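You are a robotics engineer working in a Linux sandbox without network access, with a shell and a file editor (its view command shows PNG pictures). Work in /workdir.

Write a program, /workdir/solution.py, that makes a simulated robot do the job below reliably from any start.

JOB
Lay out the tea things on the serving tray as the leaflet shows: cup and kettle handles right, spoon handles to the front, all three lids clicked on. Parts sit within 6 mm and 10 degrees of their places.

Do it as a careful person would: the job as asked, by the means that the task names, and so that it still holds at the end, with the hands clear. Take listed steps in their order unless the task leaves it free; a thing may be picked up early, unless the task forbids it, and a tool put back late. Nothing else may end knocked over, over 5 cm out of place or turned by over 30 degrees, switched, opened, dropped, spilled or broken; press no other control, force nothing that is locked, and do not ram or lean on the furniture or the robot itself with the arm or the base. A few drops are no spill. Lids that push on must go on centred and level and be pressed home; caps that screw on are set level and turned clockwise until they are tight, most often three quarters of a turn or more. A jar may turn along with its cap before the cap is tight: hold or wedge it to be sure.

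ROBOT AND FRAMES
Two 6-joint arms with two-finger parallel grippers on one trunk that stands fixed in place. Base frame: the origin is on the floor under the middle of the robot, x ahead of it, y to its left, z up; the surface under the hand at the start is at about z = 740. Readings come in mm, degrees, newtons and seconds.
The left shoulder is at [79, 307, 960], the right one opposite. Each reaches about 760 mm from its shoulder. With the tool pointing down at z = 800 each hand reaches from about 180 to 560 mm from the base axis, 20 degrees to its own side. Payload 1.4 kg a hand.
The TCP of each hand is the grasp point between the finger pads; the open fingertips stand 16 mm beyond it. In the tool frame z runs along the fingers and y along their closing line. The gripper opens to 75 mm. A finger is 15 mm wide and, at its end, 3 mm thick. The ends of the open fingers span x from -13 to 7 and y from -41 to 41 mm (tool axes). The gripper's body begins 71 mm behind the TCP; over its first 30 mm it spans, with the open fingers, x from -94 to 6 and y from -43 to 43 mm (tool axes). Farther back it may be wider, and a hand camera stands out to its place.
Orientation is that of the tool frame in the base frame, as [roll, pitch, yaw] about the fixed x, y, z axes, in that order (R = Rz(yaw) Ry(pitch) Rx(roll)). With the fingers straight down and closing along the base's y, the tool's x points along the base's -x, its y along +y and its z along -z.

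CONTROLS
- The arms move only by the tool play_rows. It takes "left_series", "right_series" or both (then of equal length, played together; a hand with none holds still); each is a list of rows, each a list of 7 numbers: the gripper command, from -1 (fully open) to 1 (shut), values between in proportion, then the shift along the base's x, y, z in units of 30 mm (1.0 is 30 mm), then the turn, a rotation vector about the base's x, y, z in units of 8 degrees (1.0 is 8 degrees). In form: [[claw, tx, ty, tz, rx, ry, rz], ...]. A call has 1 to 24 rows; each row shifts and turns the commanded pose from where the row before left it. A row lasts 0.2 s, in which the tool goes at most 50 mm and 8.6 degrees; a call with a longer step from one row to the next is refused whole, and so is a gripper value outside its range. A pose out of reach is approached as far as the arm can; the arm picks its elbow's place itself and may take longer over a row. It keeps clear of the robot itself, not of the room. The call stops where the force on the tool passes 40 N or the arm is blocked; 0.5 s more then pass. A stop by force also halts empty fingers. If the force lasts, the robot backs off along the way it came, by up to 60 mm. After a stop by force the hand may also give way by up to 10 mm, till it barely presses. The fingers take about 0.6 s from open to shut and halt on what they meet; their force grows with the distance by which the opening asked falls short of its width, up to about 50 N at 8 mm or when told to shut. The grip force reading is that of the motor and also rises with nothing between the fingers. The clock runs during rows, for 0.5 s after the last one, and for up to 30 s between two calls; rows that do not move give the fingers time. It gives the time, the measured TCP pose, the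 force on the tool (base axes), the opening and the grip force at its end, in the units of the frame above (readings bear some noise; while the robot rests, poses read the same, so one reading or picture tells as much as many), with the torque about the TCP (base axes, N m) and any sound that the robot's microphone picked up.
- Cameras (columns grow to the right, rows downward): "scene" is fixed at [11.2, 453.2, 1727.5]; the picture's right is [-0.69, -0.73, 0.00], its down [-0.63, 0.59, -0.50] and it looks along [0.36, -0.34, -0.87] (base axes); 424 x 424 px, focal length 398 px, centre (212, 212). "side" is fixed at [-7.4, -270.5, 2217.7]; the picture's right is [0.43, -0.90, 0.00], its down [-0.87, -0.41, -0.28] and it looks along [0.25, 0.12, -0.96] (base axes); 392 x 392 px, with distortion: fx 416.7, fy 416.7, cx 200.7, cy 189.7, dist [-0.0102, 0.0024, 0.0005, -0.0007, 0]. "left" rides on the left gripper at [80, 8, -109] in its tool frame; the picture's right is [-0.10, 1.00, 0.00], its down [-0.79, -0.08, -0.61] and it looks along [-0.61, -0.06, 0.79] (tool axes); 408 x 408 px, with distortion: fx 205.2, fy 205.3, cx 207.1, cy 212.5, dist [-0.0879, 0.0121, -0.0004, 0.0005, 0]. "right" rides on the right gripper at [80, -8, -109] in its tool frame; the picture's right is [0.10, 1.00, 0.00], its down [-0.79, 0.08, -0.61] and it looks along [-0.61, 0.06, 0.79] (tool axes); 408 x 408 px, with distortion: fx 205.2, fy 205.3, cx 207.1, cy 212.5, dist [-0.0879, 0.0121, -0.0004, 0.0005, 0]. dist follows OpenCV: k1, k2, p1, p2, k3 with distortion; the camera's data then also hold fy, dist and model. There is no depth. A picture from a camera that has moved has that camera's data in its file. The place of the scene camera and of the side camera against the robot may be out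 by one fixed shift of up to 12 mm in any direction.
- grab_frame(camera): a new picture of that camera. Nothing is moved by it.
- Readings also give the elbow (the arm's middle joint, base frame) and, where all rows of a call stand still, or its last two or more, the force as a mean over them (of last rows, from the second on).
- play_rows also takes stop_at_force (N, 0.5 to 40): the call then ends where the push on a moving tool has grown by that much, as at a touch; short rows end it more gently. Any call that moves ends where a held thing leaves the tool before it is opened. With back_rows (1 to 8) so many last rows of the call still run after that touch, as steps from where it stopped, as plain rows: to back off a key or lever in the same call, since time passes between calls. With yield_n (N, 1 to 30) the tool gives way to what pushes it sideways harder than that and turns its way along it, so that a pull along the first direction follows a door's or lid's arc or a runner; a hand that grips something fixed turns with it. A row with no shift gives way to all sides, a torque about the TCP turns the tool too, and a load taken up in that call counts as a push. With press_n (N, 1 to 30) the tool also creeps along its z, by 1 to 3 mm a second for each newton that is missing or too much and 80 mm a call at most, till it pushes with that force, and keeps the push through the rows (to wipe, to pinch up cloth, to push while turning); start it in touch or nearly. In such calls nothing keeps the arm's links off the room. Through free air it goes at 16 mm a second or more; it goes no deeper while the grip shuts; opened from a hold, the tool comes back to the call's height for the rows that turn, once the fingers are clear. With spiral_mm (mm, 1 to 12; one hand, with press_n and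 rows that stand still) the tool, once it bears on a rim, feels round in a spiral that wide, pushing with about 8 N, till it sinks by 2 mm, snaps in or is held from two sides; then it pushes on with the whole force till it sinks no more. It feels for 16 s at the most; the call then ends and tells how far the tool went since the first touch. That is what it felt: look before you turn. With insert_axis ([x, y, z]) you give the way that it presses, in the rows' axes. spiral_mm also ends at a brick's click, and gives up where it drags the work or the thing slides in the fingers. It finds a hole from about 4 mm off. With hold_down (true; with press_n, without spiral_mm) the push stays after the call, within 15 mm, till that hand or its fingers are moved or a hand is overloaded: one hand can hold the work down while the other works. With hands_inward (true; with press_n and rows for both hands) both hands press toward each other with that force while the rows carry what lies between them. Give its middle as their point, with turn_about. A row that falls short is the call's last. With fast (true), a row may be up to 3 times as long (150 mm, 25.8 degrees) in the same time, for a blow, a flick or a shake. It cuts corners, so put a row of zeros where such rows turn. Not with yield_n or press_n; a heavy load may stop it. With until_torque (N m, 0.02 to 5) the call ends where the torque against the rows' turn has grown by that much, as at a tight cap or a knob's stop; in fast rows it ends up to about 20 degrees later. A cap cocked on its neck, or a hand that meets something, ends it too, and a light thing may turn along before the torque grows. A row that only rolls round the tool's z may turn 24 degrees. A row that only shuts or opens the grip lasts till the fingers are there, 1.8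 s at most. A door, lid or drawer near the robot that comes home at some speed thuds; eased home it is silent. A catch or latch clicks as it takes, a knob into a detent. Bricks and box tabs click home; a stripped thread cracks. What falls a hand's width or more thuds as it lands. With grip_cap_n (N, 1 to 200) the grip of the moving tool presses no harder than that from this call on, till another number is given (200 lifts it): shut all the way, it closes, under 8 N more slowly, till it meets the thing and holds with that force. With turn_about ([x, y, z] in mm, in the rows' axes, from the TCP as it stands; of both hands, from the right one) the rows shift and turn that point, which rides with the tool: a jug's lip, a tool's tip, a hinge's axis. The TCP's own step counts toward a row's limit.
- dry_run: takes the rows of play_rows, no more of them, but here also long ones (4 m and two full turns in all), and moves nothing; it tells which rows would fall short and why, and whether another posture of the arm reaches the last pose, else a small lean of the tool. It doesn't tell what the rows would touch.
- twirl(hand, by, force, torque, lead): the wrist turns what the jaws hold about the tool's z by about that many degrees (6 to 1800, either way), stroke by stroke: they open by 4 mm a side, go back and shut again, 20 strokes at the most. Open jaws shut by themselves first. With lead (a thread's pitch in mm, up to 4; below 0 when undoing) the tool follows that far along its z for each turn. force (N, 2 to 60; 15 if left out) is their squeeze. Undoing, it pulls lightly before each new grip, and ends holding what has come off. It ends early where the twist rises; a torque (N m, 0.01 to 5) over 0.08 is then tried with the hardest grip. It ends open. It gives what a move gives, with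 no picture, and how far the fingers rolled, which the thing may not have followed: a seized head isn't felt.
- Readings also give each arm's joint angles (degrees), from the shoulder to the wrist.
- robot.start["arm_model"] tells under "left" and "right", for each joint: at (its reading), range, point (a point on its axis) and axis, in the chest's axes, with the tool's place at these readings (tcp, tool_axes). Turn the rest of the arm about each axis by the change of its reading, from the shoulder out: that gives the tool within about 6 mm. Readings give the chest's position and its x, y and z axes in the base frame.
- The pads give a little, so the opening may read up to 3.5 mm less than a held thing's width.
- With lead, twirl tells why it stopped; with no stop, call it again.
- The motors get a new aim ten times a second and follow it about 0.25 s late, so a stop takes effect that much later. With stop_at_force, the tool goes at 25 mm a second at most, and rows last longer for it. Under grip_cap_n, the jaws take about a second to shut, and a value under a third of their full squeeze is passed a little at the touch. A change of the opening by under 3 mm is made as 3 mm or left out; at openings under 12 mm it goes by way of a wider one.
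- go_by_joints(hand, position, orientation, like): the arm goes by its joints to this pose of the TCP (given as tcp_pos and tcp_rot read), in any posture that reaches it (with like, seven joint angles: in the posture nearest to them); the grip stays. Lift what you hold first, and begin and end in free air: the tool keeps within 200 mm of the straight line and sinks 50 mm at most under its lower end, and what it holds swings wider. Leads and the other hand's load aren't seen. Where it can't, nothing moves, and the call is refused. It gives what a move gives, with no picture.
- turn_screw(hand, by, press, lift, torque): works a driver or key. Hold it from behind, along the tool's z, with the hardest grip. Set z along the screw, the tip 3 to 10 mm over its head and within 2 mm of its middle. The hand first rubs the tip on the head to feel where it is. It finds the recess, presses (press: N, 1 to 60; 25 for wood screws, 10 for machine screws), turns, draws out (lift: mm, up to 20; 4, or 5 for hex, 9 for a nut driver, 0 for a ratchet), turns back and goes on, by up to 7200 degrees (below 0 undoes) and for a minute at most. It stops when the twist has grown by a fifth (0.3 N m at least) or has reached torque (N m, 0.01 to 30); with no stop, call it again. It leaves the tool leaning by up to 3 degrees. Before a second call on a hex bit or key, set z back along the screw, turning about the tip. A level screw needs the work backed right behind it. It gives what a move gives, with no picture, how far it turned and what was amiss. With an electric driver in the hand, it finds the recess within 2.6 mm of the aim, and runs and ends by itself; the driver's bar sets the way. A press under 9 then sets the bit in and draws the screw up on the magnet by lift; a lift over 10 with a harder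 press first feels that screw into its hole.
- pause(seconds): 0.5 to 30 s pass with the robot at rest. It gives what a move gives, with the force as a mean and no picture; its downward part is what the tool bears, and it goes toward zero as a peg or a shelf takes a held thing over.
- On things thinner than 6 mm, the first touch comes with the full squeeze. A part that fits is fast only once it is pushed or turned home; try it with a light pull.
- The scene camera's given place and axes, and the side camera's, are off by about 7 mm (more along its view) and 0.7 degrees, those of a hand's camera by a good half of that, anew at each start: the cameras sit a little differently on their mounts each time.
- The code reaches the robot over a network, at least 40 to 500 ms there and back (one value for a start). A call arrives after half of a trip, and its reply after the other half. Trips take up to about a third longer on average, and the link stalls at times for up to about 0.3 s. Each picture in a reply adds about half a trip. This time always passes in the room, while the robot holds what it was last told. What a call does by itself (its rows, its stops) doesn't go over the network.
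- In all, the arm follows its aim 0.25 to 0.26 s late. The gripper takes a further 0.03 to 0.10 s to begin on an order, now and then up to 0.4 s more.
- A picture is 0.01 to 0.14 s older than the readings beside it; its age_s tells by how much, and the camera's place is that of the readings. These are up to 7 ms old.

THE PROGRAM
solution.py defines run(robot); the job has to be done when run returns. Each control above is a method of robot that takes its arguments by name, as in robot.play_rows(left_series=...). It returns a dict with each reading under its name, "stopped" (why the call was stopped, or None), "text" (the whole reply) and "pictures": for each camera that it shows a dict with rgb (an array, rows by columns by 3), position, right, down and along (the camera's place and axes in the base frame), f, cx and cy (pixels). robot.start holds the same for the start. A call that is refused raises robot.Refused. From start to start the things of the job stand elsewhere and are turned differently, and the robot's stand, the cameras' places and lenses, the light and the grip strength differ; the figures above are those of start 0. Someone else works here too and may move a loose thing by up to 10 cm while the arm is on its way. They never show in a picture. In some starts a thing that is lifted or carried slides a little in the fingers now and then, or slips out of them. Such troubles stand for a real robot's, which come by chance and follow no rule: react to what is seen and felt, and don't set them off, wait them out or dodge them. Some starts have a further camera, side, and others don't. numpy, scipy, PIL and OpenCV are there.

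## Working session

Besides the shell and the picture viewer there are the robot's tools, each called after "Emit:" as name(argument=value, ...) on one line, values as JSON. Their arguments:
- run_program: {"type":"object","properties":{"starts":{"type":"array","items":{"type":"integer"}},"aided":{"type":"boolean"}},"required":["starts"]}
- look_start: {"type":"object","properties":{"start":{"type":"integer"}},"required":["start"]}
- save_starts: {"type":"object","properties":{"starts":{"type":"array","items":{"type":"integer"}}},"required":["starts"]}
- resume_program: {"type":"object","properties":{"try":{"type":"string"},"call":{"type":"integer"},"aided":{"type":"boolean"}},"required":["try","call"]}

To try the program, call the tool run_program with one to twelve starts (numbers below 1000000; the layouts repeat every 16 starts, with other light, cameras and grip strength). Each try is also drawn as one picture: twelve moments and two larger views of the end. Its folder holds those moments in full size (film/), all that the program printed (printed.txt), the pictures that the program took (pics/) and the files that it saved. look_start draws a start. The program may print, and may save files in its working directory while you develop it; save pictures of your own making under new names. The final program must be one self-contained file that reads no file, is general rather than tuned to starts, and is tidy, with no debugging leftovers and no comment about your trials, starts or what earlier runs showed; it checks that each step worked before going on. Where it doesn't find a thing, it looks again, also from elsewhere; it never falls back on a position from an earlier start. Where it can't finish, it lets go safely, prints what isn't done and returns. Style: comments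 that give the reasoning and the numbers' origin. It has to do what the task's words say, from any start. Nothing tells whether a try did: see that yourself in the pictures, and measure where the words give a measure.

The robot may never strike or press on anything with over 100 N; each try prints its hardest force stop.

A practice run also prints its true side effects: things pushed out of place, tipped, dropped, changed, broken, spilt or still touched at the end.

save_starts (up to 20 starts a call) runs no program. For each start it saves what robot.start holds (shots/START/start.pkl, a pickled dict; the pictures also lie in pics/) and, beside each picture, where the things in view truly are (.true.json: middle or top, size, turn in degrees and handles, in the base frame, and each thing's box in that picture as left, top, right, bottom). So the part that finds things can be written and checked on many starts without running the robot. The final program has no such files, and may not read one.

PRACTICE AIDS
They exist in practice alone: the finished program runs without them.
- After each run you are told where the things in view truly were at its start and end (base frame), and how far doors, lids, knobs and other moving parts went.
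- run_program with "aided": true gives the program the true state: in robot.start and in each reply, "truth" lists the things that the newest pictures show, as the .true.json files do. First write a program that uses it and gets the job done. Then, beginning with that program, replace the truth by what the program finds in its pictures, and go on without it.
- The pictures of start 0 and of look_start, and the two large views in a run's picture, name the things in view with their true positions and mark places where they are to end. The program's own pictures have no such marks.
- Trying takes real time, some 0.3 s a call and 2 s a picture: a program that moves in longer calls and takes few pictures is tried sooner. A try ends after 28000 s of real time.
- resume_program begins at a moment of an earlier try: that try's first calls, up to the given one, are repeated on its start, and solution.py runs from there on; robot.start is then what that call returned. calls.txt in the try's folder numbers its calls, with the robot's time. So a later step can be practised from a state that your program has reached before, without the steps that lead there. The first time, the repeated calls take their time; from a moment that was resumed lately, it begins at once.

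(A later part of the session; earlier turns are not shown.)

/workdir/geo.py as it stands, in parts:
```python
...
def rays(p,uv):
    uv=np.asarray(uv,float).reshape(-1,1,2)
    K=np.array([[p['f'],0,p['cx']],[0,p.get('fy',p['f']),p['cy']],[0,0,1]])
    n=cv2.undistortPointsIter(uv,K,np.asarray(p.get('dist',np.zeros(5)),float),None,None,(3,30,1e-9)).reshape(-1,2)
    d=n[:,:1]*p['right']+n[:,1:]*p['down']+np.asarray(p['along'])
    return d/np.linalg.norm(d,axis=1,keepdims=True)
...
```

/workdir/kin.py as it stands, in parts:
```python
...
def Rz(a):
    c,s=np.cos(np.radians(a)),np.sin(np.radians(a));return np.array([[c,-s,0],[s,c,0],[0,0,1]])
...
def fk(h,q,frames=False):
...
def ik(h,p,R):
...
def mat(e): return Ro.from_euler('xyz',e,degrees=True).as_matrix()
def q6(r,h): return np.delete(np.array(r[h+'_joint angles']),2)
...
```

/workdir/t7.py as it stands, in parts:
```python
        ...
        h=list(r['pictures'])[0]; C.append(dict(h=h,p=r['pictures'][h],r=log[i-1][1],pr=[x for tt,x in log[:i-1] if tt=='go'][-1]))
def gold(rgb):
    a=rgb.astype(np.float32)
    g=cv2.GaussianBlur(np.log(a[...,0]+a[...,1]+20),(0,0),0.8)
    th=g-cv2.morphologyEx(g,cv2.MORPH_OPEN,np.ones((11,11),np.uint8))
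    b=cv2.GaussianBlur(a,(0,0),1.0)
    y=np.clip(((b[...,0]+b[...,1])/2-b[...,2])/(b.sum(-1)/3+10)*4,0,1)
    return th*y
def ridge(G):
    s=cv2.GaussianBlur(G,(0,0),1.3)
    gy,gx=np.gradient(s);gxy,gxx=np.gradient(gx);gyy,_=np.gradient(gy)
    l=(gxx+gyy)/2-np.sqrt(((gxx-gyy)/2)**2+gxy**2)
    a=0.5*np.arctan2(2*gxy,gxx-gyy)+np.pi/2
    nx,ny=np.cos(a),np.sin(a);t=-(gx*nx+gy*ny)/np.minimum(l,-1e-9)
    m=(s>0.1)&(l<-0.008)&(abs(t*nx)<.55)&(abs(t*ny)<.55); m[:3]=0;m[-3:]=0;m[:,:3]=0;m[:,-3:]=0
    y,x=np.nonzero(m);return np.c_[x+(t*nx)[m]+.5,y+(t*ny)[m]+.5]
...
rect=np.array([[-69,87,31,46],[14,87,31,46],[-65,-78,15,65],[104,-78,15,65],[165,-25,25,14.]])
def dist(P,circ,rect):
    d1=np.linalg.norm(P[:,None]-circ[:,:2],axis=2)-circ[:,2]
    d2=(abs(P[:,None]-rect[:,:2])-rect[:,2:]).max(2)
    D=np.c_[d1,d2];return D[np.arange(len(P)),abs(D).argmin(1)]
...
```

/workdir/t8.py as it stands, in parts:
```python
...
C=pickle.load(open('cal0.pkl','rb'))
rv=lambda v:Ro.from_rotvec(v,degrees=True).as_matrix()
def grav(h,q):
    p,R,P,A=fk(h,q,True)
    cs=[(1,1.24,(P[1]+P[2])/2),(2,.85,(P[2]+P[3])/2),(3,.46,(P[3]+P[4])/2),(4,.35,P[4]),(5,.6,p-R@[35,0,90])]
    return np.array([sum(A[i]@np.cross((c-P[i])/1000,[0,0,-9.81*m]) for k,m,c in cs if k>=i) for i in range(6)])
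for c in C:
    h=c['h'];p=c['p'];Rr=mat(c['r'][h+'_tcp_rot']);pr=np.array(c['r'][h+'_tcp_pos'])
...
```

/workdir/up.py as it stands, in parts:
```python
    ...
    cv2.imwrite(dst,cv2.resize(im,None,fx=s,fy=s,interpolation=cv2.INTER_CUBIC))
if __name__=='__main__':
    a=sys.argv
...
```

Emit:
run_program(starts=[16,5,7,12], aided=true)

```text
start 16: the program ran to its end; ended at 273 s after 231 calls; force stops 0; side effects: none; picture: runs/005_start16/film.png
truly, at the start (base frame, mm): serving tray middle [318.0, 43.0, 749.0], turned -92.0 degrees; small guest kettle middle [434.0, 428.0, 810.0], turned -85.0 degrees; small fluted glass middle [259.0, 469.0, 790.0], turned -85.0 degrees; banded napkin pack middle [284.0, 360.0, 777.0], turned 5.0 degrees; rimmed cork coaster middle [397.0, -573.0, 746.0], turned -120.0 degrees; round napkin stand middle [696.0, -489.0, 768.0], turned -65.0 degrees; blue-rimmed saucer middle [222.0, -326.0, 748.0], turned -87.0 degrees; blue-banded cup middle [371.0, -247.0, 771.0], turned -170.0 degrees; black-handled spoon middle [530.0, 4.0, 745.0], turned 16.0 degrees; blue-rimmed saucer middle [237.0, -500.0, 748.0], turned -70.0 degrees; blue-banded cup middle [355.0, -354.0, 771.0], turned -172.0 degrees; black-handled spoon middle [587.0, -22.0, 745.0], turned -3.0 degrees; pink tea tub middle [516.0, -266.0, 760.0], turned -93.0 degrees; tea bag pack middle [719.0, -348.0, 757.0], turned 26.0 degrees; pink sugar tub middle [463.0, -342.0, 760.0], turned -100.0 degrees; sugar sachet pack middle [551.0, -172.0, 757.0], turned 165.0 degrees
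truly, at the end (base frame, mm): serving tray middle [318.0, 43.0, 749.0], turned -92.0 degrees; small guest kettle middle [434.0, 428.0, 810.0], turned -85.0 degrees; small fluted glass middle [259.0, 469.0, 790.0], turned -85.0 degrees; banded napkin pack middle [284.0, 360.0, 777.0], turned 5.0 degrees; rimmed cork coaster middle [397.0, -573.0, 746.0], turned -120.0 degrees; round napkin stand middle [696.0, -489.0, 768.0], turned -65.0 degrees; blue-rimmed saucer middle [222.0, -326.0, 748.0], turned -87.0 degrees; blue-banded cup middle [371.0, -247.0, 771.0], turned -170.0 degrees; black-handled spoon middle [530.0, 4.0, 745.0], turned 16.0 degrees; blue-rimmed saucer middle [237.0, -500.0, 748.0], turned -70.0 degrees; blue-banded cup middle [355.0, -354.0, 771.0], turned -172.0 degrees; black-handled spoon middle [587.0, -22.0, 745.0], turned -3.0 degrees; pink tea tub middle [516.0, -266.0, 760.0], turned -93.0 degrees; tea bag pack middle [719.0, -348.0, 757.0], turned 26.0 degrees; pink sugar tub middle [463.0, -342.0, 760.0], turned -100.0 degrees; sugar sachet pack middle [551.0, -172.0, 757.0], turned 165.0 degrees
t: 263.9
left_tcp_pos: [329.7, 401.2, 1018.0]
left_tcp_rot: [179.8, 14.2, 179.5]
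left_contact_force: [0.5, -0.2, 0.4]
left_torque: [-0.01, -0.02, 0.01]
left_finger_gap: 75.1
left_grip_force: 0.1
left_joint angles: [-20.3, 0.7, 0.0, 94.4, 71.6, 85.2, -20.2]
left_elbow: [81.9, 308.0, 1223.9]
right_tcp_pos: [319.8, -10.3, 763.9]
right_tcp_rot: [179.0, 1.0, -149.5]
right_contact_force: [-0.5, -0.3, 0.3]
right_torque: [-0.01, -0.03, 0.03]
right_finger_gap: 0.0
right_grip_force: 33.1
right_joint angles: [46.1, 47.0, 0.0, 89.2, 42.6, 89.3, 15.6]
right_elbow: [207.9, -146.1, 1139.9]
right joints allow a turn about the tool's z of: [100.0, -140.0]
chest position: [0.0, 0.1, 960.0]
chest axes: [[1.0, 0.0, 0.0], [0.0, 1.0, 0.0], [0.0, 0.0, 1.0]]
stopped in row 14 (right hand): the force on the tool changed by as much as was asked; the commanded pose now lies on the row's line, as far along as the tool got
t: 269.1
left_tcp_pos: [329.7, 401.2, 1018.0]
left_tcp_rot: [179.8, 14.2, 179.5]
left_contact_force: [-0.4, 0.7, -0.1]
left_mean force: [-0.04, 0.2, -0.11]
left_torque: [0.01, -0.03, -0.06]
left_finger_gap: 75.1
left_grip_force: 0.1
left_joint angles: [-20.3, 0.7, 0.0, 94.4, 71.6, 85.2, -20.2]
left_elbow: [81.9, 308.0, 1223.9]
right_tcp_pos: [319.6, -9.7, 761.8]
right_tcp_rot: [179.1, 0.4, -149.5]
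right_contact_force: [-5.0, -3.1, 19.8]
right_mean force: [-2.92, -3.52, 14.29]
right_torque: [-0.06, -0.02, -0.02]
right_finger_gap: 0.0
right_grip_force: 32.4
right_joint angles: [46.2, 47.8, 0.0, 88.3, 43.2, 89.3, 15.6]
right_elbow: [209.0, -145.0, 1137.0]
right joints allow a turn about the tool's z of: [100.0, -140.0]
chest position: [-0.2, 0.1, 960.0]
chest axes: [[1.0, 0.0, 0.0002], [0.0, 1.0, 0.0], [-0.0002, 0.0, 1.0]]

start 5: the program ran to its end; ended at 248 s after 231 calls; force stops 0; side effects: none; picture: runs/005_start5/film.png
truly, at the start (base frame, mm): serving tray middle [318.0, 32.0, 749.0], turned -91.0 degrees; small guest kettle middle [521.0, 465.0, 810.0], turned -96.0 degrees; small fluted glass middle [358.0, 540.0, 790.0], turned -96.0 degrees; banded napkin pack middle [361.0, 429.0, 777.0], turned -6.0 degrees; rimmed cork coaster middle [379.0, -521.0, 746.0], turned 129.0 degrees; round napkin stand middle [641.0, -540.0, 768.0], turned -137.0 degrees; blue-rimmed saucer middle [219.0, -276.0, 748.0], turned -93.0 degrees; blue-banded cup middle [359.0, -260.0, 771.0], turned -131.0 degrees; black-handled spoon middle [528.0, -81.0, 745.0], turned 2.0 degrees; blue-rimmed saucer middle [233.0, -534.0, 748.0], turned 11.0 degrees; blue-banded cup middle [313.0, -400.0, 771.0], turned -171.0 degrees; black-handled spoon middle [590.0, -70.0, 745.0], turned -3.0 degrees; pink tea tub middle [532.0, -252.0, 760.0], turned -96.0 degrees; tea bag pack middle [630.0, -228.0, 757.0], turned 74.0 degrees; pink sugar tub middle [536.0, -337.0, 760.0], turned -77.0 degrees; sugar sachet pack middle [677.0, -314.0, 757.0], turned 156.0 degrees
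truly, at the end (base frame, mm): serving tray middle [318.0, 32.0, 749.0], turned -91.0 degrees; small guest kettle middle [521.0, 465.0, 810.0], turned -96.0 degrees; small fluted glass middle [358.0, 540.0, 790.0], turned -96.0 degrees; banded napkin pack middle [361.0, 429.0, 777.0], turned -6.0 degrees; rimmed cork coaster middle [379.0, -521.0, 746.0], turned 129.0 degrees; round napkin stand middle [641.0, -540.0, 768.0], turned -137.0 degrees; blue-rimmed saucer middle [219.0, -276.0, 748.0], turned -93.0 degrees; blue-banded cup middle [359.0, -260.0, 771.0], turned -131.0 degrees; black-handled spoon middle [528.0, -81.0, 745.0], turned 2.0 degrees; blue-rimmed saucer middle [233.0, -534.0, 748.0], turned 11.0 degrees; blue-banded cup middle [313.0, -400.0, 771.0], turned -171.0 degrees; black-handled spoon middle [590.0, -70.0, 745.0], turned -3.0 degrees; pink tea tub middle [532.0, -252.0, 760.0], turned -96.0 degrees; tea bag pack middle [630.0, -228.0, 757.0], turned 74.0 degrees; pink sugar tub middle [536.0, -337.0, 760.0], turned -77.0 degrees; sugar sachet pack middle [677.0, -314.0, 757.0], turned 156.0 degrees
t: 240.1
left_tcp_pos: [332.8, 402.6, 1020.0]
left_tcp_rot: [179.5, 15.3, -179.6]
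left_contact_force: [-0.1, -1.1, 0.8]
left_torque: [-0.05, 0.0, 0.03]
left_finger_gap: 74.9
left_grip_force: 0.0
left_joint angles: [-20.4, 0.4, 0.0, 94.3, 70.7, 85.3, -19.3]
left_elbow: [79.9, 308.0, 1224.1]
right_tcp_pos: [319.8, -22.5, 763.6]
right_tcp_rot: [179.4, 0.9, -149.3]
right_contact_force: [0.4, 0.7, 1.6]
right_torque: [-0.04, -0.07, 0.07]
right_finger_gap: 0.0
right_grip_force: 43.7
right_joint angles: [45.1, 45.6, 0.0, 92.0, 41.5, 89.6, 14.4]
right_elbow: [207.1, -152.1, 1145.2]
right joints allow a turn about the tool's z of: [100.0, -140.0]
chest position: [-0.1, -0.0, 959.9]
chest axes: [[1.0, 0.0, 0.0], [0.0, 1.0, 0.0], [0.0, 0.0, 1.0]]
stopped in row 15 (right hand): the force on the tool changed by as much as was asked; the commanded pose now lies on the row's line, as far along as the tool got
t: 245.3
left_tcp_pos: [332.8, 402.5, 1020.0]
left_tcp_rot: [179.5, 15.3, -179.6]
left_contact_force: [-0.1, 0.2, -0.1]
left_mean force: [0.18, 0.21, 0.21]
left_torque: [-0.02, 0.0, -0.04]
left_finger_gap: 74.9
left_grip_force: 0.0
left_joint angles: [-20.4, 0.4, 0.0, 94.3, 70.7, 85.3, -19.3]
left_elbow: [79.9, 308.0, 1224.1]
right_tcp_pos: [319.4, -22.3, 761.8]
right_tcp_rot: [179.5, 0.3, -149.3]
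right_contact_force: [-2.8, -4.8, 21.1]
right_mean force: [-2.69, -3.15, 14.4]
right_torque: [-0.06, 0.01, 0.02]
right_finger_gap: 0.0
right_grip_force: 43.3
right_joint angles: [45.1, 46.4, 0.0, 91.1, 42.1, 89.6, 14.5]
right_elbow: [209.0, -150.2, 1142.1]
right joints allow a turn about the tool's z of: [100.0, -140.0]
chest position: [-0.3, -0.0, 959.9]
chest axes: [[1.0, 0.0, 0.0002], [0.0, 1.0, 0.0], [-0.0002, 0.0, 1.0]]

start 7: the program ran to its end; ended at 250 s after 231 calls; force stops 0; side effects: none; picture: runs/005_start7/film.png
truly, at the start (base frame, mm): serving tray middle [359.0, 32.0, 749.0], turned -91.0 degrees; small guest kettle middle [465.0, 423.0, 810.0], turned -93.0 degrees; small fluted glass middle [298.0, 489.0, 790.0], turned -93.0 degrees; banded napkin pack middle [307.0, 378.0, 777.0], turned -3.0 degrees; rimmed cork coaster middle [407.0, -479.0, 746.0], turned -89.0 degrees; round napkin stand middle [746.0, -439.0, 768.0], turned 134.0 degrees; blue-rimmed saucer middle [266.0, -296.0, 748.0], turned -79.0 degrees; blue-banded cup middle [401.0, -243.0, 771.0], turned 179.0 degrees; black-handled spoon middle [564.0, -33.0, 745.0], turned -22.0 degrees; blue-rimmed saucer middle [287.0, -493.0, 748.0], turned 88.0 degrees; blue-banded cup middle [405.0, -369.0, 771.0], turned 174.0 degrees; black-handled spoon middle [639.0, -25.0, 745.0], turned 4.0 degrees; pink tea tub middle [532.0, -277.0, 760.0], turned -95.0 degrees; tea bag pack middle [693.0, -184.0, 757.0], turned -91.0 degrees; pink sugar tub middle [810.0, -211.0, 760.0], turned -76.0 degrees; sugar sachet pack middle [581.0, -157.0, 757.0], turned -13.0 degrees
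truly, at the end (base frame, mm): serving tray middle [359.0, 32.0, 749.0], turned -91.0 degrees; small guest kettle middle [465.0, 423.0, 810.0], turned -93.0 degrees; small fluted glass middle [298.0, 489.0, 790.0], turned -93.0 degrees; banded napkin pack middle [307.0, 378.0, 777.0], turned -3.0 degrees; rimmed cork coaster middle [407.0, -479.0, 746.0], turned -89.0 degrees; round napkin stand middle [746.0, -439.0, 768.0], turned 134.0 degrees; blue-rimmed saucer middle [266.0, -296.0, 748.0], turned -79.0 degrees; blue-banded cup middle [401.0, -243.0, 771.0], turned 179.0 degrees; black-handled spoon middle [564.0, -33.0, 745.0], turned -22.0 degrees; blue-rimmed saucer middle [287.0, -493.0, 748.0], turned 88.0 degrees; blue-banded cup middle [405.0, -369.0, 771.0], turned 174.0 degrees; black-handled spoon middle [639.0, -25.0, 745.0], turned 4.0 degrees; pink tea tub middle [532.0, -277.0, 760.0], turned -95.0 degrees; tea bag pack middle [693.0, -184.0, 757.0], turned -91.0 degrees; pink sugar tub middle [810.0, -211.0, 760.0], turned -76.0 degrees; sugar sachet pack middle [581.0, -157.0, 757.0], turned -13.0 degrees
t: 241.5
left_tcp_pos: [332.0, 402.9, 1020.0]
left_tcp_rot: [179.1, 15.2, 179.4]
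left_contact_force: [0.3, 0.1, -0.5]
left_torque: [0.01, 0.01, 0.03]
left_finger_gap: 75.0
left_grip_force: 0.0
left_joint angles: [-20.4, 0.2, 0.0, 94.5, 70.7, 85.5, -20.3]
left_elbow: [80.0, 307.2, 1223.9]
right_tcp_pos: [361.7, -21.5, 763.6]
right_tcp_rot: [179.2, 1.2, -149.7]
right_contact_force: [-0.4, 0.4, 0.6]
right_torque: [-0.01, -0.05, 0.04]
right_finger_gap: 0.0
right_grip_force: 43.6
right_joint angles: [41.3, 51.4, 0.0, 80.7, 46.6, 89.5, 11.0]
right_elbow: [230.1, -149.9, 1125.0]
right joints allow a turn about the tool's z of: [110.0, -130.0]
chest position: [-0.0, 0.1, 959.8]
chest axes: [[1.0, 0.0, 0.0], [0.0, 1.0, 0.0], [0.0, 0.0, 1.0]]
stopped in row 15 (right hand): the force on the tool changed by as much as was asked; the commanded pose now lies on the row's line, as far along as the tool got
t: 246.7
left_tcp_pos: [332.0, 402.9, 1020.0]
left_tcp_rot: [179.1, 15.2, 179.4]
left_contact_force: [-0.5, 0.1, -0.4]
left_mean force: [0.08, 0.04, -0.1]
left_torque: [0.01, 0.04, 0.02]
left_finger_gap: 75.0
left_grip_force: 0.1
left_joint angles: [-20.4, 0.2, 0.0, 94.5, 70.7, 85.5, -20.3]
left_elbow: [80.0, 307.2, 1223.9]
right_tcp_pos: [361.6, -20.9, 761.1]
right_tcp_rot: [179.3, 0.6, -149.7]
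right_contact_force: [-4.2, -4.3, 20.6]
right_mean force: [-3.34, -3.23, 13.37]
right_torque: [-0.09, 0.05, 0.03]
right_finger_gap: 0.0
right_grip_force: 42.7
right_joint angles: [41.4, 52.3, 0.0, 79.8, 47.2, 89.4, 11.1]
right_elbow: [232.2, -148.9, 1121.0]
right joints allow a turn about the tool's z of: [110.0, -130.0]
chest position: [-0.2, 0.1, 959.8]
chest axes: [[1.0, 0.0, 0.0003], [0.0, 1.0, 0.0], [-0.0003, 0.0, 1.0]]

start 12: the program ran to its end; ended at 292 s after 231 calls; force stops 0; side effects: none; picture: runs/005_start12/film.png
truly, at the start (base frame, mm): serving tray middle [368.0, 134.0, 749.0], turned -84.0 degrees; small guest kettle middle [506.0, 540.0, 810.0], turned -91.0 degrees; small fluted glass middle [337.0, 599.0, 790.0], turned -91.0 degrees; banded napkin pack middle [350.0, 489.0, 777.0], turned -1.0 degrees; rimmed cork coaster middle [413.0, -428.0, 746.0], turned -101.0 degrees; round napkin stand middle [715.0, -449.0, 768.0], turned -112.0 degrees; blue-rimmed saucer middle [252.0, -233.0, 748.0], turned -95.0 degrees; blue-banded cup middle [414.0, -212.0, 771.0], turned -157.0 degrees; black-handled spoon middle [586.0, 108.0, 745.0], turned -7.0 degrees; blue-rimmed saucer middle [271.0, -477.0, 748.0], turned 98.0 degrees; blue-banded cup middle [419.0, -321.0, 771.0], turned 32.0 degrees; black-handled spoon middle [584.0, -41.0, 745.0], turned -12.0 degrees; pink tea tub middle [553.0, -204.0, 760.0], turned -76.0 degrees; tea bag pack middle [784.0, -217.0, 757.0], turned -45.0 degrees; pink sugar tub middle [572.0, -296.0, 760.0], turned -86.0 degrees; sugar sachet pack middle [673.0, -224.0, 757.0], turned 62.0 degrees
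truly, at the end (base frame, mm): serving tray middle [368.0, 134.0, 749.0], turned -84.0 degrees; small guest kettle middle [506.0, 540.0, 810.0], turned -91.0 degrees; small fluted glass middle [337.0, 599.0, 790.0], turned -91.0 degrees; banded napkin pack middle [350.0, 489.0, 777.0], turned -1.0 degrees; rimmed cork coaster middle [413.0, -428.0, 746.0], turned -101.0 degrees; round napkin stand middle [715.0, -449.0, 768.0], turned -112.0 degrees; blue-rimmed saucer middle [252.0, -233.0, 748.0], turned -95.0 degrees; blue-banded cup middle [414.0, -212.0, 771.0], turned -157.0 degrees; black-handled spoon middle [586.0, 108.0, 745.0], turned -7.0 degrees; blue-rimmed saucer middle [271.0, -477.0, 748.0], turned 98.0 degrees; blue-banded cup middle [354.0, -292.0, 771.0], turned 53.0 degrees; black-handled spoon middle [584.0, -41.0, 745.0], turned -12.0 degrees; pink tea tub middle [553.0, -204.0, 760.0], turned -76.0 degrees; tea bag pack middle [784.0, -217.0, 757.0], turned -45.0 degrees; pink sugar tub middle [572.0, -296.0, 760.0], turned -86.0 degrees; sugar sachet pack middle [673.0, -224.0, 757.0], turned 62.0 degrees
refused it found no way there; nothing moved
t: 283.3
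left_tcp_pos: [330.8, 401.5, 1016.2]
left_tcp_rot: [179.9, 14.7, -179.5]
left_contact_force: [0.4, -0.5, 0.6]
left_torque: [-0.03, 0.01, -0.01]
left_finger_gap: 75.0
left_grip_force: 0.1
left_joint angles: [-20.4, 0.5, 0.0, 95.1, 70.6, 85.2, -19.3]
left_elbow: [81.1, 307.9, 1223.9]
right_tcp_pos: [332.9, -352.6, 758.7]
right_tcp_rot: [-179.3, 15.3, -179.8]
right_contact_force: [0.2, 0.1, 2.9]
right_torque: [-0.03, 0.01, -0.02]
right_finger_gap: 0.0
right_grip_force: 44.7
right_joint angles: [-10.6, 20.1, 0.0, 138.3, 6.4, 87.9, -10.4]
right_elbow: [169.0, -320.0, 1208.0]
right joints allow a turn about the tool's z of: [130.0, -110.0]
chest position: [-0.1, -0.0, 960.0]
chest axes: [[1.0, 0.0, 0.0001], [0.0, 1.0, -0.0001], [-0.0001, 0.0001, 1.0]]
stopped in row 14 (right hand): the force on the tool changed by as much as was asked; the commanded pose now lies on the row's line, as far along as the tool got
t: 288.8
left_tcp_pos: [330.8, 401.5, 1016.2]
left_tcp_rot: [179.9, 14.7, -179.5]
left_contact_force: [0.1, -0.2, 0.2]
left_mean force: [0.21, -0.12, 0.08]
left_torque: [0.03, 0.03, 0.0]
left_finger_gap: 75.0
left_grip_force: 0.1
left_joint angles: [-20.4, 0.5, 0.0, 95.1, 70.6, 85.2, -19.3]
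left_elbow: [81.1, 307.9, 1223.9]
right_tcp_pos: [333.3, -352.7, 757.0]
right_tcp_rot: [-179.5, 14.5, -179.9]
right_contact_force: [-7.1, 1.4, 21.0]
right_mean force: [-6.06, 1.05, 19.02]
right_torque: [0.04, 0.12, 0.03]
right_finger_gap: 0.0
right_grip_force: 44.6
right_joint angles: [-10.6, 21.1, 0.0, 137.4, 7.2, 87.9, -10.4]
right_elbow: [172.9, -321.0, 1205.8]
right joints allow a turn about the tool's z of: [130.0, -110.0]
chest position: [-0.3, 0.1, 960.0]
chest axes: [[1.0, 0.0, 0.0003], [0.0, 1.0, -0.0003], [-0.0003, 0.0003, 1.0]]
```

```bash
ls /workdir/runs
```

```text
002_start6
003_start0
004_start0
005_start12
005_start16
005_start5
005_start7
```

```bash
cd /workdir; cat > t9.py <<'E'
from geo import *
from kin import *
np.set_printoptions(precision=2,suppress=True,linewidth=200)
log=pickle.load(open('runs/005_start16/log.pkl','rb'))
for t,r in log[2:39]:
    h=r['h'];q=ik(h,np.array(r[h+'_tcp_pos']),mat(r[h+'_tcp_rot']))
    if t!='step':print(t,r['t'],r['qc']-log[2][1]['qc'],q-r['qc'],r[h+'_contact_force'])
for t,r in log:
    if t in('press','touch','grip'):
        h=r['h'];q=ik(h,np.array(r[h+'_tcp_pos']),mat(r[h+'_tcp_rot']))
        print(t,r['t'],round(fk(h,r['qc'])[0][2]),r[h+'_tcp_pos'],q-r['qc'],r[h+'_contact_force'],r[h+'_finger_gap'],r[h+'_grip_force'])
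print(r.keys())
for s in (16,5,7,12):
  log=pickle.load(open(f'runs/005_start{s}/log.pkl','rb'))
  for h in ('left','right'):
    E=np.array([q6(r,h)-r['qc'] for t,r in log if t=='pre' and r['h']==h]);print(s,h,E.mean(0),abs(E-E.mean(0)).mean(0),abs(E).max(0))
E
python3 t9.py
```

```text
go 2.0 [0. 0. 0. 0. 0. 0.] [ 0.05 -0.38  1.53  0.2  -0.39 -1.26] [-5.6, -2.1, -2.2]
pause 3.1 [0. 0. 0. 0. 0. 0.] [ 0.12 -0.27  0.9   0.17 -0.42 -0.29] [-3.6, -0.8, -2.5]
pause 4.3 [0. 0. 0. 0. 0. 0.] [ 0.13 -0.37  1.03  0.04 -0.38 -0.27] [-3.7, -1.4, -2.2]
pause 6.9 [0. 0. 0. 0. 0. 0.] [ 0.13 -0.31  0.9   0.12 -0.38 -0.27] [-3.3, -1.6, -2.7]
step2 8.9 [ 0.6  0.6 -0.6  1.5  1.5  2. ] [-0.32 -0.87  0.79 -0.35 -0.76 -0.42] [-5.7, -2.4, -1.4]
step2 10.9 [ 1.2  1.2 -1.2  3.   3.   4. ] [-0.31 -0.99  0.8  -0.37 -0.6  -0.4 ] [-5.9, -1.9, -1.9]
step2 12.9 [ 1.8  1.8 -1.8  4.5  4.5  6. ] [-0.23 -1.    0.81 -0.37 -0.44 -0.57] [-5.8, -3.0, -2.2]
step2 15.0 [ 2.4  2.4 -2.4  6.   6.   8. ] [-0.3  -1.16  0.74 -0.59 -0.86 -0.49] [-4.8, -2.9, -2.1]
step2 17.2 [ 1.8  1.8 -1.8  4.5  4.5  6. ] [ 0.21 -0.67  0.28  0.49  0.53  0.71] [-1.9, -1.5, -0.6]
step2 19.1 [ 1.2  1.2 -1.2  3.   3.   4. ] [ 0.31 -0.   -0.42  0.46  0.75  0.57] [0.4, 2.1, 0.4]
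step2 21.1 [ 0.6  0.6 -0.6  1.5  1.5  2. ] [ 0.14  0.65 -1.15  0.9   0.61  0.25] [2.6, 2.0, 1.8]
step2 23.4 [0. 0. 0. 0. 0. 0.] [ 0.35  1.13 -0.7   0.37  0.65  0.35] [4.9, 2.2, 0.6]
step2 25.4 [-0.6 -0.6  0.6 -1.5 -1.5 -2. ] [ 0.28  1.7  -0.81  0.76  0.71  0.29] [4.5, 2.5, 0.3]
step2 27.6 [-1.2 -1.2  1.2 -3.  -3.  -4. ] [ 0.39  1.76 -1.11  0.67  0.7   0.4 ] [5.8, 2.2, 1.7]
step2 29.6 [-1.8 -1.8  1.8 -4.5 -4.5 -6. ] [ 0.27  1.82 -0.99  0.5   0.61  0.29] [5.3, 1.9, 2.0]
step2 31.5 [-2.4 -2.4  2.4 -6.  -6.  -8. ] [ 0.49  1.29 -0.34  0.09  0.94  0.62] [5.3, 2.1, 0.9]
step2 33.6 [-1.8 -1.8  1.8 -4.5 -4.5 -6. ] [ 0.01  0.77  0.16 -0.42 -0.45 -0.55] [0.1, 0.0, -1.0]
step2 35.6 [-1.2 -1.2  1.2 -3.  -3.  -4. ] [-0.38  0.19  0.69 -0.53 -0.59 -0.55] [-1.8, -1.5, -2.0]
step2 37.8 [-0.6 -0.6  0.6 -1.5 -1.5 -2. ] [-0.46 -0.48  1.22 -0.6  -0.68 -0.65] [-4.3, -1.6, -2.0]
step2 39.8 [0. 0. 0. 0. 0. 0.] [-0.45 -1.    1.35 -0.6  -0.65 -0.65] [-5.4, -2.3, -1.7]
step2 43.4 [0. 0. 0. 0. 0. 0.] [-0.43 -0.94  1.23 -0.54 -0.65 -0.63] [-4.7, -2.9, -2.2]
grip 222.3 850 [312.0, -18.9, 851.0] [ 0.22 -0.51  0.79  0.48 -0.63 -0.38] [-3.6, -3.0, -0.3] 0.0 35.7
grip 224.6 850 [311.5, -18.8, 851.2] [ 0.25 -0.6   0.9   0.44 -0.72 -0.45] [-0.2, -0.5, 0.3] 18.9 0.0
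grip 226.4 850 [311.6, -18.9, 851.2] [ 0.23 -0.6   0.9   0.44 -0.72 -0.47] [-0.9, 0.2, 0.0] 37.0 0.0
grip 228.3 850 [311.6, -18.8, 851.2] [ 0.24 -0.59  0.88  0.45 -0.72 -0.46] [-0.2, 0.1, -0.5] 55.9 0.1
grip 230.2 850 [311.7, -18.9, 851.2] [ 0.22 -0.59  0.88  0.45 -0.72 -0.48] [-0.4, 0.9, -0.1] 75.1 0.1
grip 232.2 850 [311.7, -18.9, 851.2] [ 0.22 -0.59  0.88  0.45 -0.72 -0.48] [-0.5, -0.2, 0.8] 0.0 32.5
press 234.1 800 [317.6, -12.2, 807.9] [ 0.31 -0.83 -0.62  0.66 -0.61 -0.29] [0.1, 0.6, 1.9] 0.0 33.2
press 235.7 780 [318.9, -11.7, 789.8] [ 0.26 -1.14 -0.62  0.68 -0.53 -0.34] [-0.4, -1.0, 1.2] 0.0 32.6
press 237.4 770 [319.7, -10.9, 780.8] [ 0.25 -1.37 -0.52  0.49 -0.55 -0.35] [-0.2, 0.3, 2.4] 0.0 32.6
press 239.0 765 [319.9, -10.8, 775.0] [ 0.23 -1.18 -0.65  0.53 -0.57 -0.37] [0.2, -0.6, 1.5] 0.0 32.8
press 240.7 760 [319.8, -10.5, 770.3] [ 0.27 -1.31 -0.51  0.42 -0.54 -0.23] [0.3, 0.6, 1.4] 0.0 32.7
press 242.3 755 [319.8, -10.4, 765.8] [ 0.27 -1.3  -0.65  0.65 -0.57 -0.23] [0.8, 0.8, 1.2] 0.0 32.7
press 243.9 750 [320.0, -10.6, 763.3] [ 0.22 -1.54 -0.84  1.18 -0.6  -0.28] [-1.3, 1.1, 5.7] 0.0 32.6
press 245.6 745 [320.0, -10.6, 763.0] [ 0.22 -2.15 -0.95  1.9  -0.6  -0.28] [-1.5, 0.4, 8.5] 0.0 32.7
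press 247.2 740 [320.0, -10.5, 762.8] [ 0.23 -2.77 -1.07  2.63 -0.6  -0.27] [-2.2, -1.0, 9.1] 0.0 33.3
press 248.9 735 [319.8, -10.5, 762.7] [ 0.25 -3.45 -1.09  3.34 -0.6  -0.25] [-2.7, -1.0, 12.2] 0.0 33.0
press 250.5 730 [319.8, -10.5, 762.5] [ 0.25 -4.11 -1.14  4.05 -0.6  -0.25] [-1.6, -0.9, 14.2] 0.0 33.0
press 252.2 725 [319.8, -10.5, 762.3] [ 0.25 -4.78 -1.17  4.74 -0.6  -0.25] [-2.3, -3.4, 16.2] 0.0 33.0
press 253.8 735 [319.8, -10.5, 762.7] [ 0.25 -3.45 -1.09  3.34 -0.6  -0.25] [-2.0, -1.8, 12.5] 0.0 33.2
press 255.5 745 [319.9, -10.5, 763.2] [ 0.24 -2.18 -0.96  1.93 -0.6  -0.26] [0.0, 0.4, 8.4] 0.0 32.6
press 257.1 755 [320.2, -10.7, 763.4] [ 0.19 -0.91 -0.72  0.43 -0.6  -0.31] [-0.2, 0.0, 4.0] 0.0 33.1
press 258.8 765 [319.8, -11.0, 763.9] [ 0.19  0.25 -0.35 -1.01 -0.63 -0.31] [1.1, 1.8, 0.4] 0.0 33.1
press 260.4 800 [311.7, -20.2, 790.0] [ 0.12  1.11  0.88 -0.51 -0.62 -0.39] [0.4, 0.6, -2.7] 0.0 32.7
touch 263.9 720 [319.8, -10.3, 763.9] [ 0.23 -5.66 -1.25  5.69 -0.69 -0.27] [-0.5, -0.3, 0.3] 0.0 33.1
touch 265.5 720 [319.8, -10.3, 763.9] [ 0.23 -5.66 -1.25  5.69 -0.69 -0.27] [0.2, 0.4, 0.3] 0.0 32.7
touch 269.1 720 [319.6, -9.7, 761.8] [ 0.28 -4.82 -2.19  6.38 -0.76 -0.22] [-5.0, -3.1, 19.8] 0.0 32.4
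touch 270.8 720 [319.6, -9.7, 761.8] [ 0.28 -4.82 -2.19  6.38 -0.76 -0.22] [-2.9, -5.5, 20.2] 0.0 32.3
touch 272.4 800 [317.2, -12.4, 782.9] [ 0.28  2.41  0.05 -2.45 -0.73 -0.32] [0.1, -1.0, -2.4] 0.0 32.7
dict_keys(['stopped', 'text', 't', 'left_tcp_pos', 'left_tcp_rot', 'left_contact_force', 'left_torque', 'left_finger_gap', 'left_grip_force', 'left_joint angles', 'left_elbow', 'right_tcp_pos', 'right_tcp_rot', 'right_contact_force', 'right_torque', 'right_finger_gap', 'right_grip_force', 'right_joint angles', 'right_elbow', "right joints allow a turn about the tool's z of", 'chest position', 'chest axes', 'truth', 'pictures', 'h', 'qc'])
16 left [ 0.04  0.03  0.13  0.05 -0.12 -0.05] [0.17 0.92 0.67 0.5  0.7  0.66] [0.39 1.49 1.31 0.91 1.08 0.96]
16 right [-0.02  0.02 -0.04  0.06 -0.1  -0.01] [0.2  0.95 0.6  0.53 0.65 0.48] [0.36 1.54 1.08 0.87 1.   0.69]
5 left [ 0.02 -0.05  0.12  0.05 -0.09  0.05] [0.15 0.92 0.66 0.5  0.54 0.53] [0.37 1.83 1.1  0.8  1.01 0.85]
5 right [-0.01 -0.03  0.04 -0.03 -0.07 -0.03] [0.18 0.97 0.6  0.51 0.48 0.52] [0.42 1.64 0.98 0.97 0.71 0.74]
7 left [ 0.07 -0.21  0.37  0.01  0.01  0.11] [0.12 0.84 0.61 0.43 0.64 0.59] [0.31 1.36 1.22 0.85 0.89 0.82]
7 right [-0.05 -0.04  0.08  0.04 -0.06  0.04] [0.16 0.82 0.75 0.48 0.59 0.46] [0.35 1.42 1.31 0.81 1.   0.7 ]
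12 left [ 0.06 -0.25  0.11  0.07  0.03  0.04] [0.22 0.85 0.66 0.45 0.64 0.64] [0.4  1.48 1.2  0.8  0.95 0.92]
12 right [ 0.01  0.11  0.2  -0.08 -0.11  0.02] [0.17 1.   0.74 0.52 0.57 0.62] [0.35 1.47 1.21 1.2  0.86 0.84]
```

```bash
cd /workdir; cat > t10.py <<'E'
from geo import *
from kin import *
import sys
from scipy.optimize import least_squares
src=open('t7.py').read()
exec(src[src.index('def gold'):src.index('circ=np')]); exec(src[src.index('def dist'):src.index('Rt=Rz')])
circ=np.array([[-160,87,47],[132,72,65.6],[-149,-78,38],[18.6,-78,38],[163.7,-100,38.7]])
rect=np.array([[-65.5,87.6,30.7,45],[13.5,87.6,30.7,45],[-65.6,-78.3,16,65],[101.5,-78.3,16,65],[164.2,-26.8,25.6,13.6]])
def totray(c,x):
    d=c['d']@Ro.from_rotvec(x[3:],degrees=True).as_matrix().T;o=c['p']['position']+x[:3]
    t=(c['ct'][2]-o[2])/d[:,2]
    return ((o+d*t[:,None]-c['ct'])@c['Rt'])[:,:2],t
def res(c,x,ci,re):
    P,t=totray(c,x);return dist(P,ci,re)*205/t
C=[]
for s in (16,5,7,12):
  log=pickle.load(open(f'runs/005_start{s}/log.pkl','rb'))
  T=[t for t in log[0][1]['truth'] if 'tray' in t['name']][0]
  for i,(t,r) in enumerate(log):
    if t=='cal':
        h=list(r['pictures'])[0]; C.append(dict(st=s,h=h,p=r['pictures'][h],r=log[i-1][1],rg=log[i-2][1],pr=[x for tt,x in log[:i-2] if tt in('go','pre','step2')][-1],ct=np.r_[T['centre'][:2],745.],Rt=Rz(T['yaw'])))
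for c in C:
    uv=ridge(gold(c['p']['rgb']));d=rays(c['p'],uv);c['d']=d[d[:,2]<-.4]
    P,t=totray(c,np.zeros(6));c['d']=c['d'][(abs(P)<[260,200]).all(1)][::2]
    P,t=totray(c,np.zeros(6))
    best=min(((np.minimum(abs(dist(P[::10]@Rz(a)[:2,:2].T+[dx,dy],circ,rect)),8).mean(),a,dx,dy) for a in (-5,0,5) for dx in range(-42,43,7) for dy in range(-42,43,7)))
    Q=P@Rz(best[1])[:2,:2].T+best[2:]
    x=least_squares(lambda x:np.r_[(totray(c,x)[0]-Q).ravel()*.05,x[:3]/10,x[3:]/3],np.zeros(6)).x
    for s in (5,2): x=least_squares(lambda x:dist(totray(c,x)[0],circ,rect),x,loss='cauchy',f_scale=s).x
    c['x']=x
for it in range(3):
    for c in C: c['x']=least_squares(lambda x:res(c,x,circ,rect),c['x'],loss='cauchy',f_scale=.5).x
    if it==2: break
    f=lambda s:np.concatenate([res(c,c['x'],s[:15].reshape(5,3),s[15:].reshape(5,4))[::2] for c in C[::2]])
    s=least_squares(f,np.r_[circ.ravel(),rect.ravel()],loss='cauchy',f_scale=.7,max_nfev=5).x
    circ,rect=s[:15].reshape(5,3),s[15:].reshape(5,4)
print(np.round(circ,1),'\n',np.round(rect,1))
for c in C: c['med']=np.median(abs(res(c,c['x'],circ,rect)))
print(np.sort(np.round([c['med'] for c in C],2))[::-1][:20])
pickle.dump(C,open('cal1.pkl','wb'))
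E
time OMP_NUM_THREADS=1 python3 t10.py
cat > t11.py <<'E'
from geo import *
from kin import *
from scipy.optimize import least_squares
np.set_printoptions(precision=2,suppress=True,linewidth=200)
C=[c for c in pickle.load(open('cal1.pkl','rb')) if c['med']<.45]
src=open('t8.py').read();exec(src[src.index('rv=lambda'):src.index('for c in C:')])
for c in C:
    h=c['h'];p=c['p'];sg=1 if h=='left' else -1
    U,_,V=np.linalg.svd(np.c_[p['right'],p['down'],p['along']]);c['Rc']=U@V
    c['mp']=np.array([80.2,8*sg,-109.7]);al=np.array([-0.6093,-0.0597*sg,0.7907]);ri=np.array([-0.0975*sg,0.9952,0]);U,_,V=np.linalg.svd(np.c_[ri,np.cross(al,ri),al]);c['mR']=U@V
    R0=c['Rc']@c['mR'].T;c['q']=ik(h,p['position']-R0@c['mp'],R0);c['late']=c['q']-q6(c['r'],h)
    c['g']=grav(h,c['q']);c['s']=np.sign(c['q']-q6(c['pr'],h));c['e']=c['r']['qc']-c['q']
    c['tp']=p['position']+c['x'][:3];c['tR']=rv(c['x'][3:])@c['Rc']
    p0,R0,P,A=fk(h,c['q'],True);cp=p0+R0@c['mp']
    c['J']=np.array([np.r_[np.cross(a,cp-pp)*np.pi/180,a] for a,pp in zip(A,P)]).T;c['R0']=R0
    c['y']=np.r_[c['tp']-cp,Ro.from_matrix(c['tR']@(R0@c['mR']).T).as_rotvec(degrees=True)]
print(np.mean([c['late'] for c in C],0),np.std([c['late'] for c in C],0))
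feats={'off':lambda c:np.ones(6),'grav':lambda c:c['g'],'dir':lambda c:c['s'],'e':lambda c:c['e'],'es':lambda c:np.sign(c['e']),'gs':lambda c:np.tanh(c['g']/.05),'lin':lambda c:(c['q']-[40,35,80,70,90,0])/100,'sin':lambda c:np.sin(np.radians(c['q'])),'cos':lambda c:np.cos(np.radians(c['q']))}
W=np.array([1,1,1,4,4,4.]);S=[16,5,7,12]
def fit(shared,per,show=True,prior=.1):
    n=6+6*len(per);N=2+6*len(shared)+4*(3+2*n);A=[];Y=[]
    for c in C:
        a=np.zeros((6,N));d=c['tp']-c['ct'];a[2,0]=-1;a[:3,1]=-d/100
        for i,f in enumerate(shared): a[:,2+6*i:8+6*i]=c['J']*feats[f](c)
        o=2+6*len(shared)+S.index(c['st'])*(3+2*n)
        a[0,o]=a[1,o+1]=-1;a[:3,o+2]=-np.cross([0,0,1],d)*np.pi/180;a[5,o+2]=-1
        o+=3+n*(c['h']=='left');a[:3,o:o+3]=c['R0'];a[3:,o+3:o+6]=c['R0']
        for i,f in enumerate(per): a[:,o+6+6*i:o+12+6*i]=c['J']*feats[f](c)
        A.append(a*W[:,None]);Y.append(c['y']*W)
    A=np.vstack(A);Y=np.concatenate(Y);x=np.linalg.solve(A.T@A+np.eye(N)*prior**2,A.T@Y)
    r=(Y-A@x).reshape(-1,6)/W;print(shared,per,r.std(0),x[:2])
    if show:
        print(x[2:2+6*len(shared)].reshape(-1,6));print(x[2+6*len(shared):].reshape(4,-1)[:,:3]);print(x[2+6*len(shared):].reshape(4,-1)[:,3:].reshape(8,-1))
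    return r
if __name__=='__main__':
  for sh in ([],['grav'],['grav','dir'],['grav','e'],['grav','es'],['grav','es','gs'],['grav','es','e','gs']): fit(sh,['off'],False)
  for per in (['grav'],['es'],['lin'],['sin','cos']): fit(['grav','es','gs'],['off']+per,False)
  fit(['grav','es','gs'],['off'])
E
python3 t11.py
```

```text
[[-160.1   87.2   46.9]
 [ 132.4   72.    65.6]
 [-149.2  -77.9   37.9]
 [  18.6  -77.9   38. ]
 [ 163.8  -99.8   38.7]] 
 [[-65.6  87.3  30.5  44.8]
 [ 13.4  87.3  30.6  44.8]
 [-65.6 -78.4  15.9  65.1]
 [101.5 -78.3  15.9  65. ]
 [164.1 -26.8  25.7  13.5]]
[0.92 0.4  0.34 0.33 0.33 0.32 0.27 0.26 0.25 0.25 0.25 0.25 0.25 0.25
 0.25 0.24 0.24 0.23 0.23 0.23]
[ 0.02  0.02 -0.05  0.03  0.01  0.01] [0.08 0.12 0.19 0.12 0.05 0.11]
[] ['off'] [0.76 0.86 0.82 0.26 0.16 0.18] [ 8.46 -1.48]
['grav'] ['off'] [0.72 0.85 0.79 0.22 0.13 0.17] [ 8.44 -1.5 ]
['grav', 'dir'] ['off'] [0.7  0.85 0.73 0.2  0.12 0.16] [ 8.88 -1.56]
['grav', 'e'] ['off'] [0.53 0.67 0.74 0.21 0.12 0.1 ] [ 8.32 -1.3 ]
['grav', 'es'] ['off'] [0.59 0.73 0.74 0.21 0.12 0.12] [ 8.52 -1.32]
['grav', 'es', 'gs'] ['off'] [0.59 0.73 0.74 0.2  0.12 0.12] [ 8.47 -1.32]
['grav', 'es', 'e', 'gs'] ['off'] [0.53 0.66 0.74 0.2  0.12 0.1 ] [ 8.38 -1.3 ]
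['grav', 'es', 'gs'] ['off', 'grav'] [0.57 0.72 0.68 0.19 0.11 0.12] [ 8.59 -1.35]
['grav', 'es', 'gs'] ['off', 'es'] [0.58 0.72 0.7  0.2  0.12 0.12] [ 8.59 -1.3 ]
['grav', 'es', 'gs'] ['off', 'lin'] [0.58 0.7  0.71 0.19 0.11 0.12] [ 9.11 -1.44]
['grav', 'es', 'gs'] ['off', 'sin', 'cos'] [0.57 0.67 0.69 0.18 0.11 0.12] [ 9.81 -1.35]
['grav', 'es', 'gs'] ['off'] [0.59 0.73 0.74 0.2  0.12 0.12] [ 8.47 -1.32]
[[ 0.    0.06  0.09  0.47 -0.8   1.09]
 [-0.11 -0.06 -0.03 -0.04 -0.09 -0.06]
 [ 0.   -0.36 -0.5   0.05  0.08 -0.1 ]]
[[ 2.8   1.45  1.09]
 [ 9.96 -2.66 -0.74]
 [ 5.68 -4.05  0.07]
 [ 4.73 -8.43 -1.64]]
[[ 0.18 -0.64 -0.65  0.03 -0.4   0.03  0.94 -0.22  0.22 -1.34  0.52 -1.33]
 [ 2.1  -0.92 -1.18  0.09  0.24 -0.17  0.02 -0.16  0.11  0.66  2.39  2.46]
 [-4.61  0.08  1.54 -0.06 -0.58 -0.27 -0.68  0.26 -0.63 -0.56 -0.54 -0.74]
 [-0.47 -0.69 -1.24 -0.05 -0.13 -1.16  1.32  0.1  -0.17 -2.71  3.24  2.58]
 [ 1.84 -0.01  2.72  0.34 -0.06 -0.39 -0.83 -0.31  0.19 -0.19 -0.81 -0.16]
 [ 0.91  0.05  3.1   0.06 -0.19 -0.8   0.25 -0.14 -0.03 -1.07  0.45  0.81]
 [-2.4   1.37  1.12 -0.2   0.27 -0.79 -1.27  0.12  0.05  2.06  1.13  1.84]
 [ 2.58  1.58 -2.06  0.36  0.13 -1.36  0.97 -0.   -0.23 -1.07 -0.7  -1.7 ]]
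real	0m45.886s
user	0m44.777s
sys	0m1.044s
```

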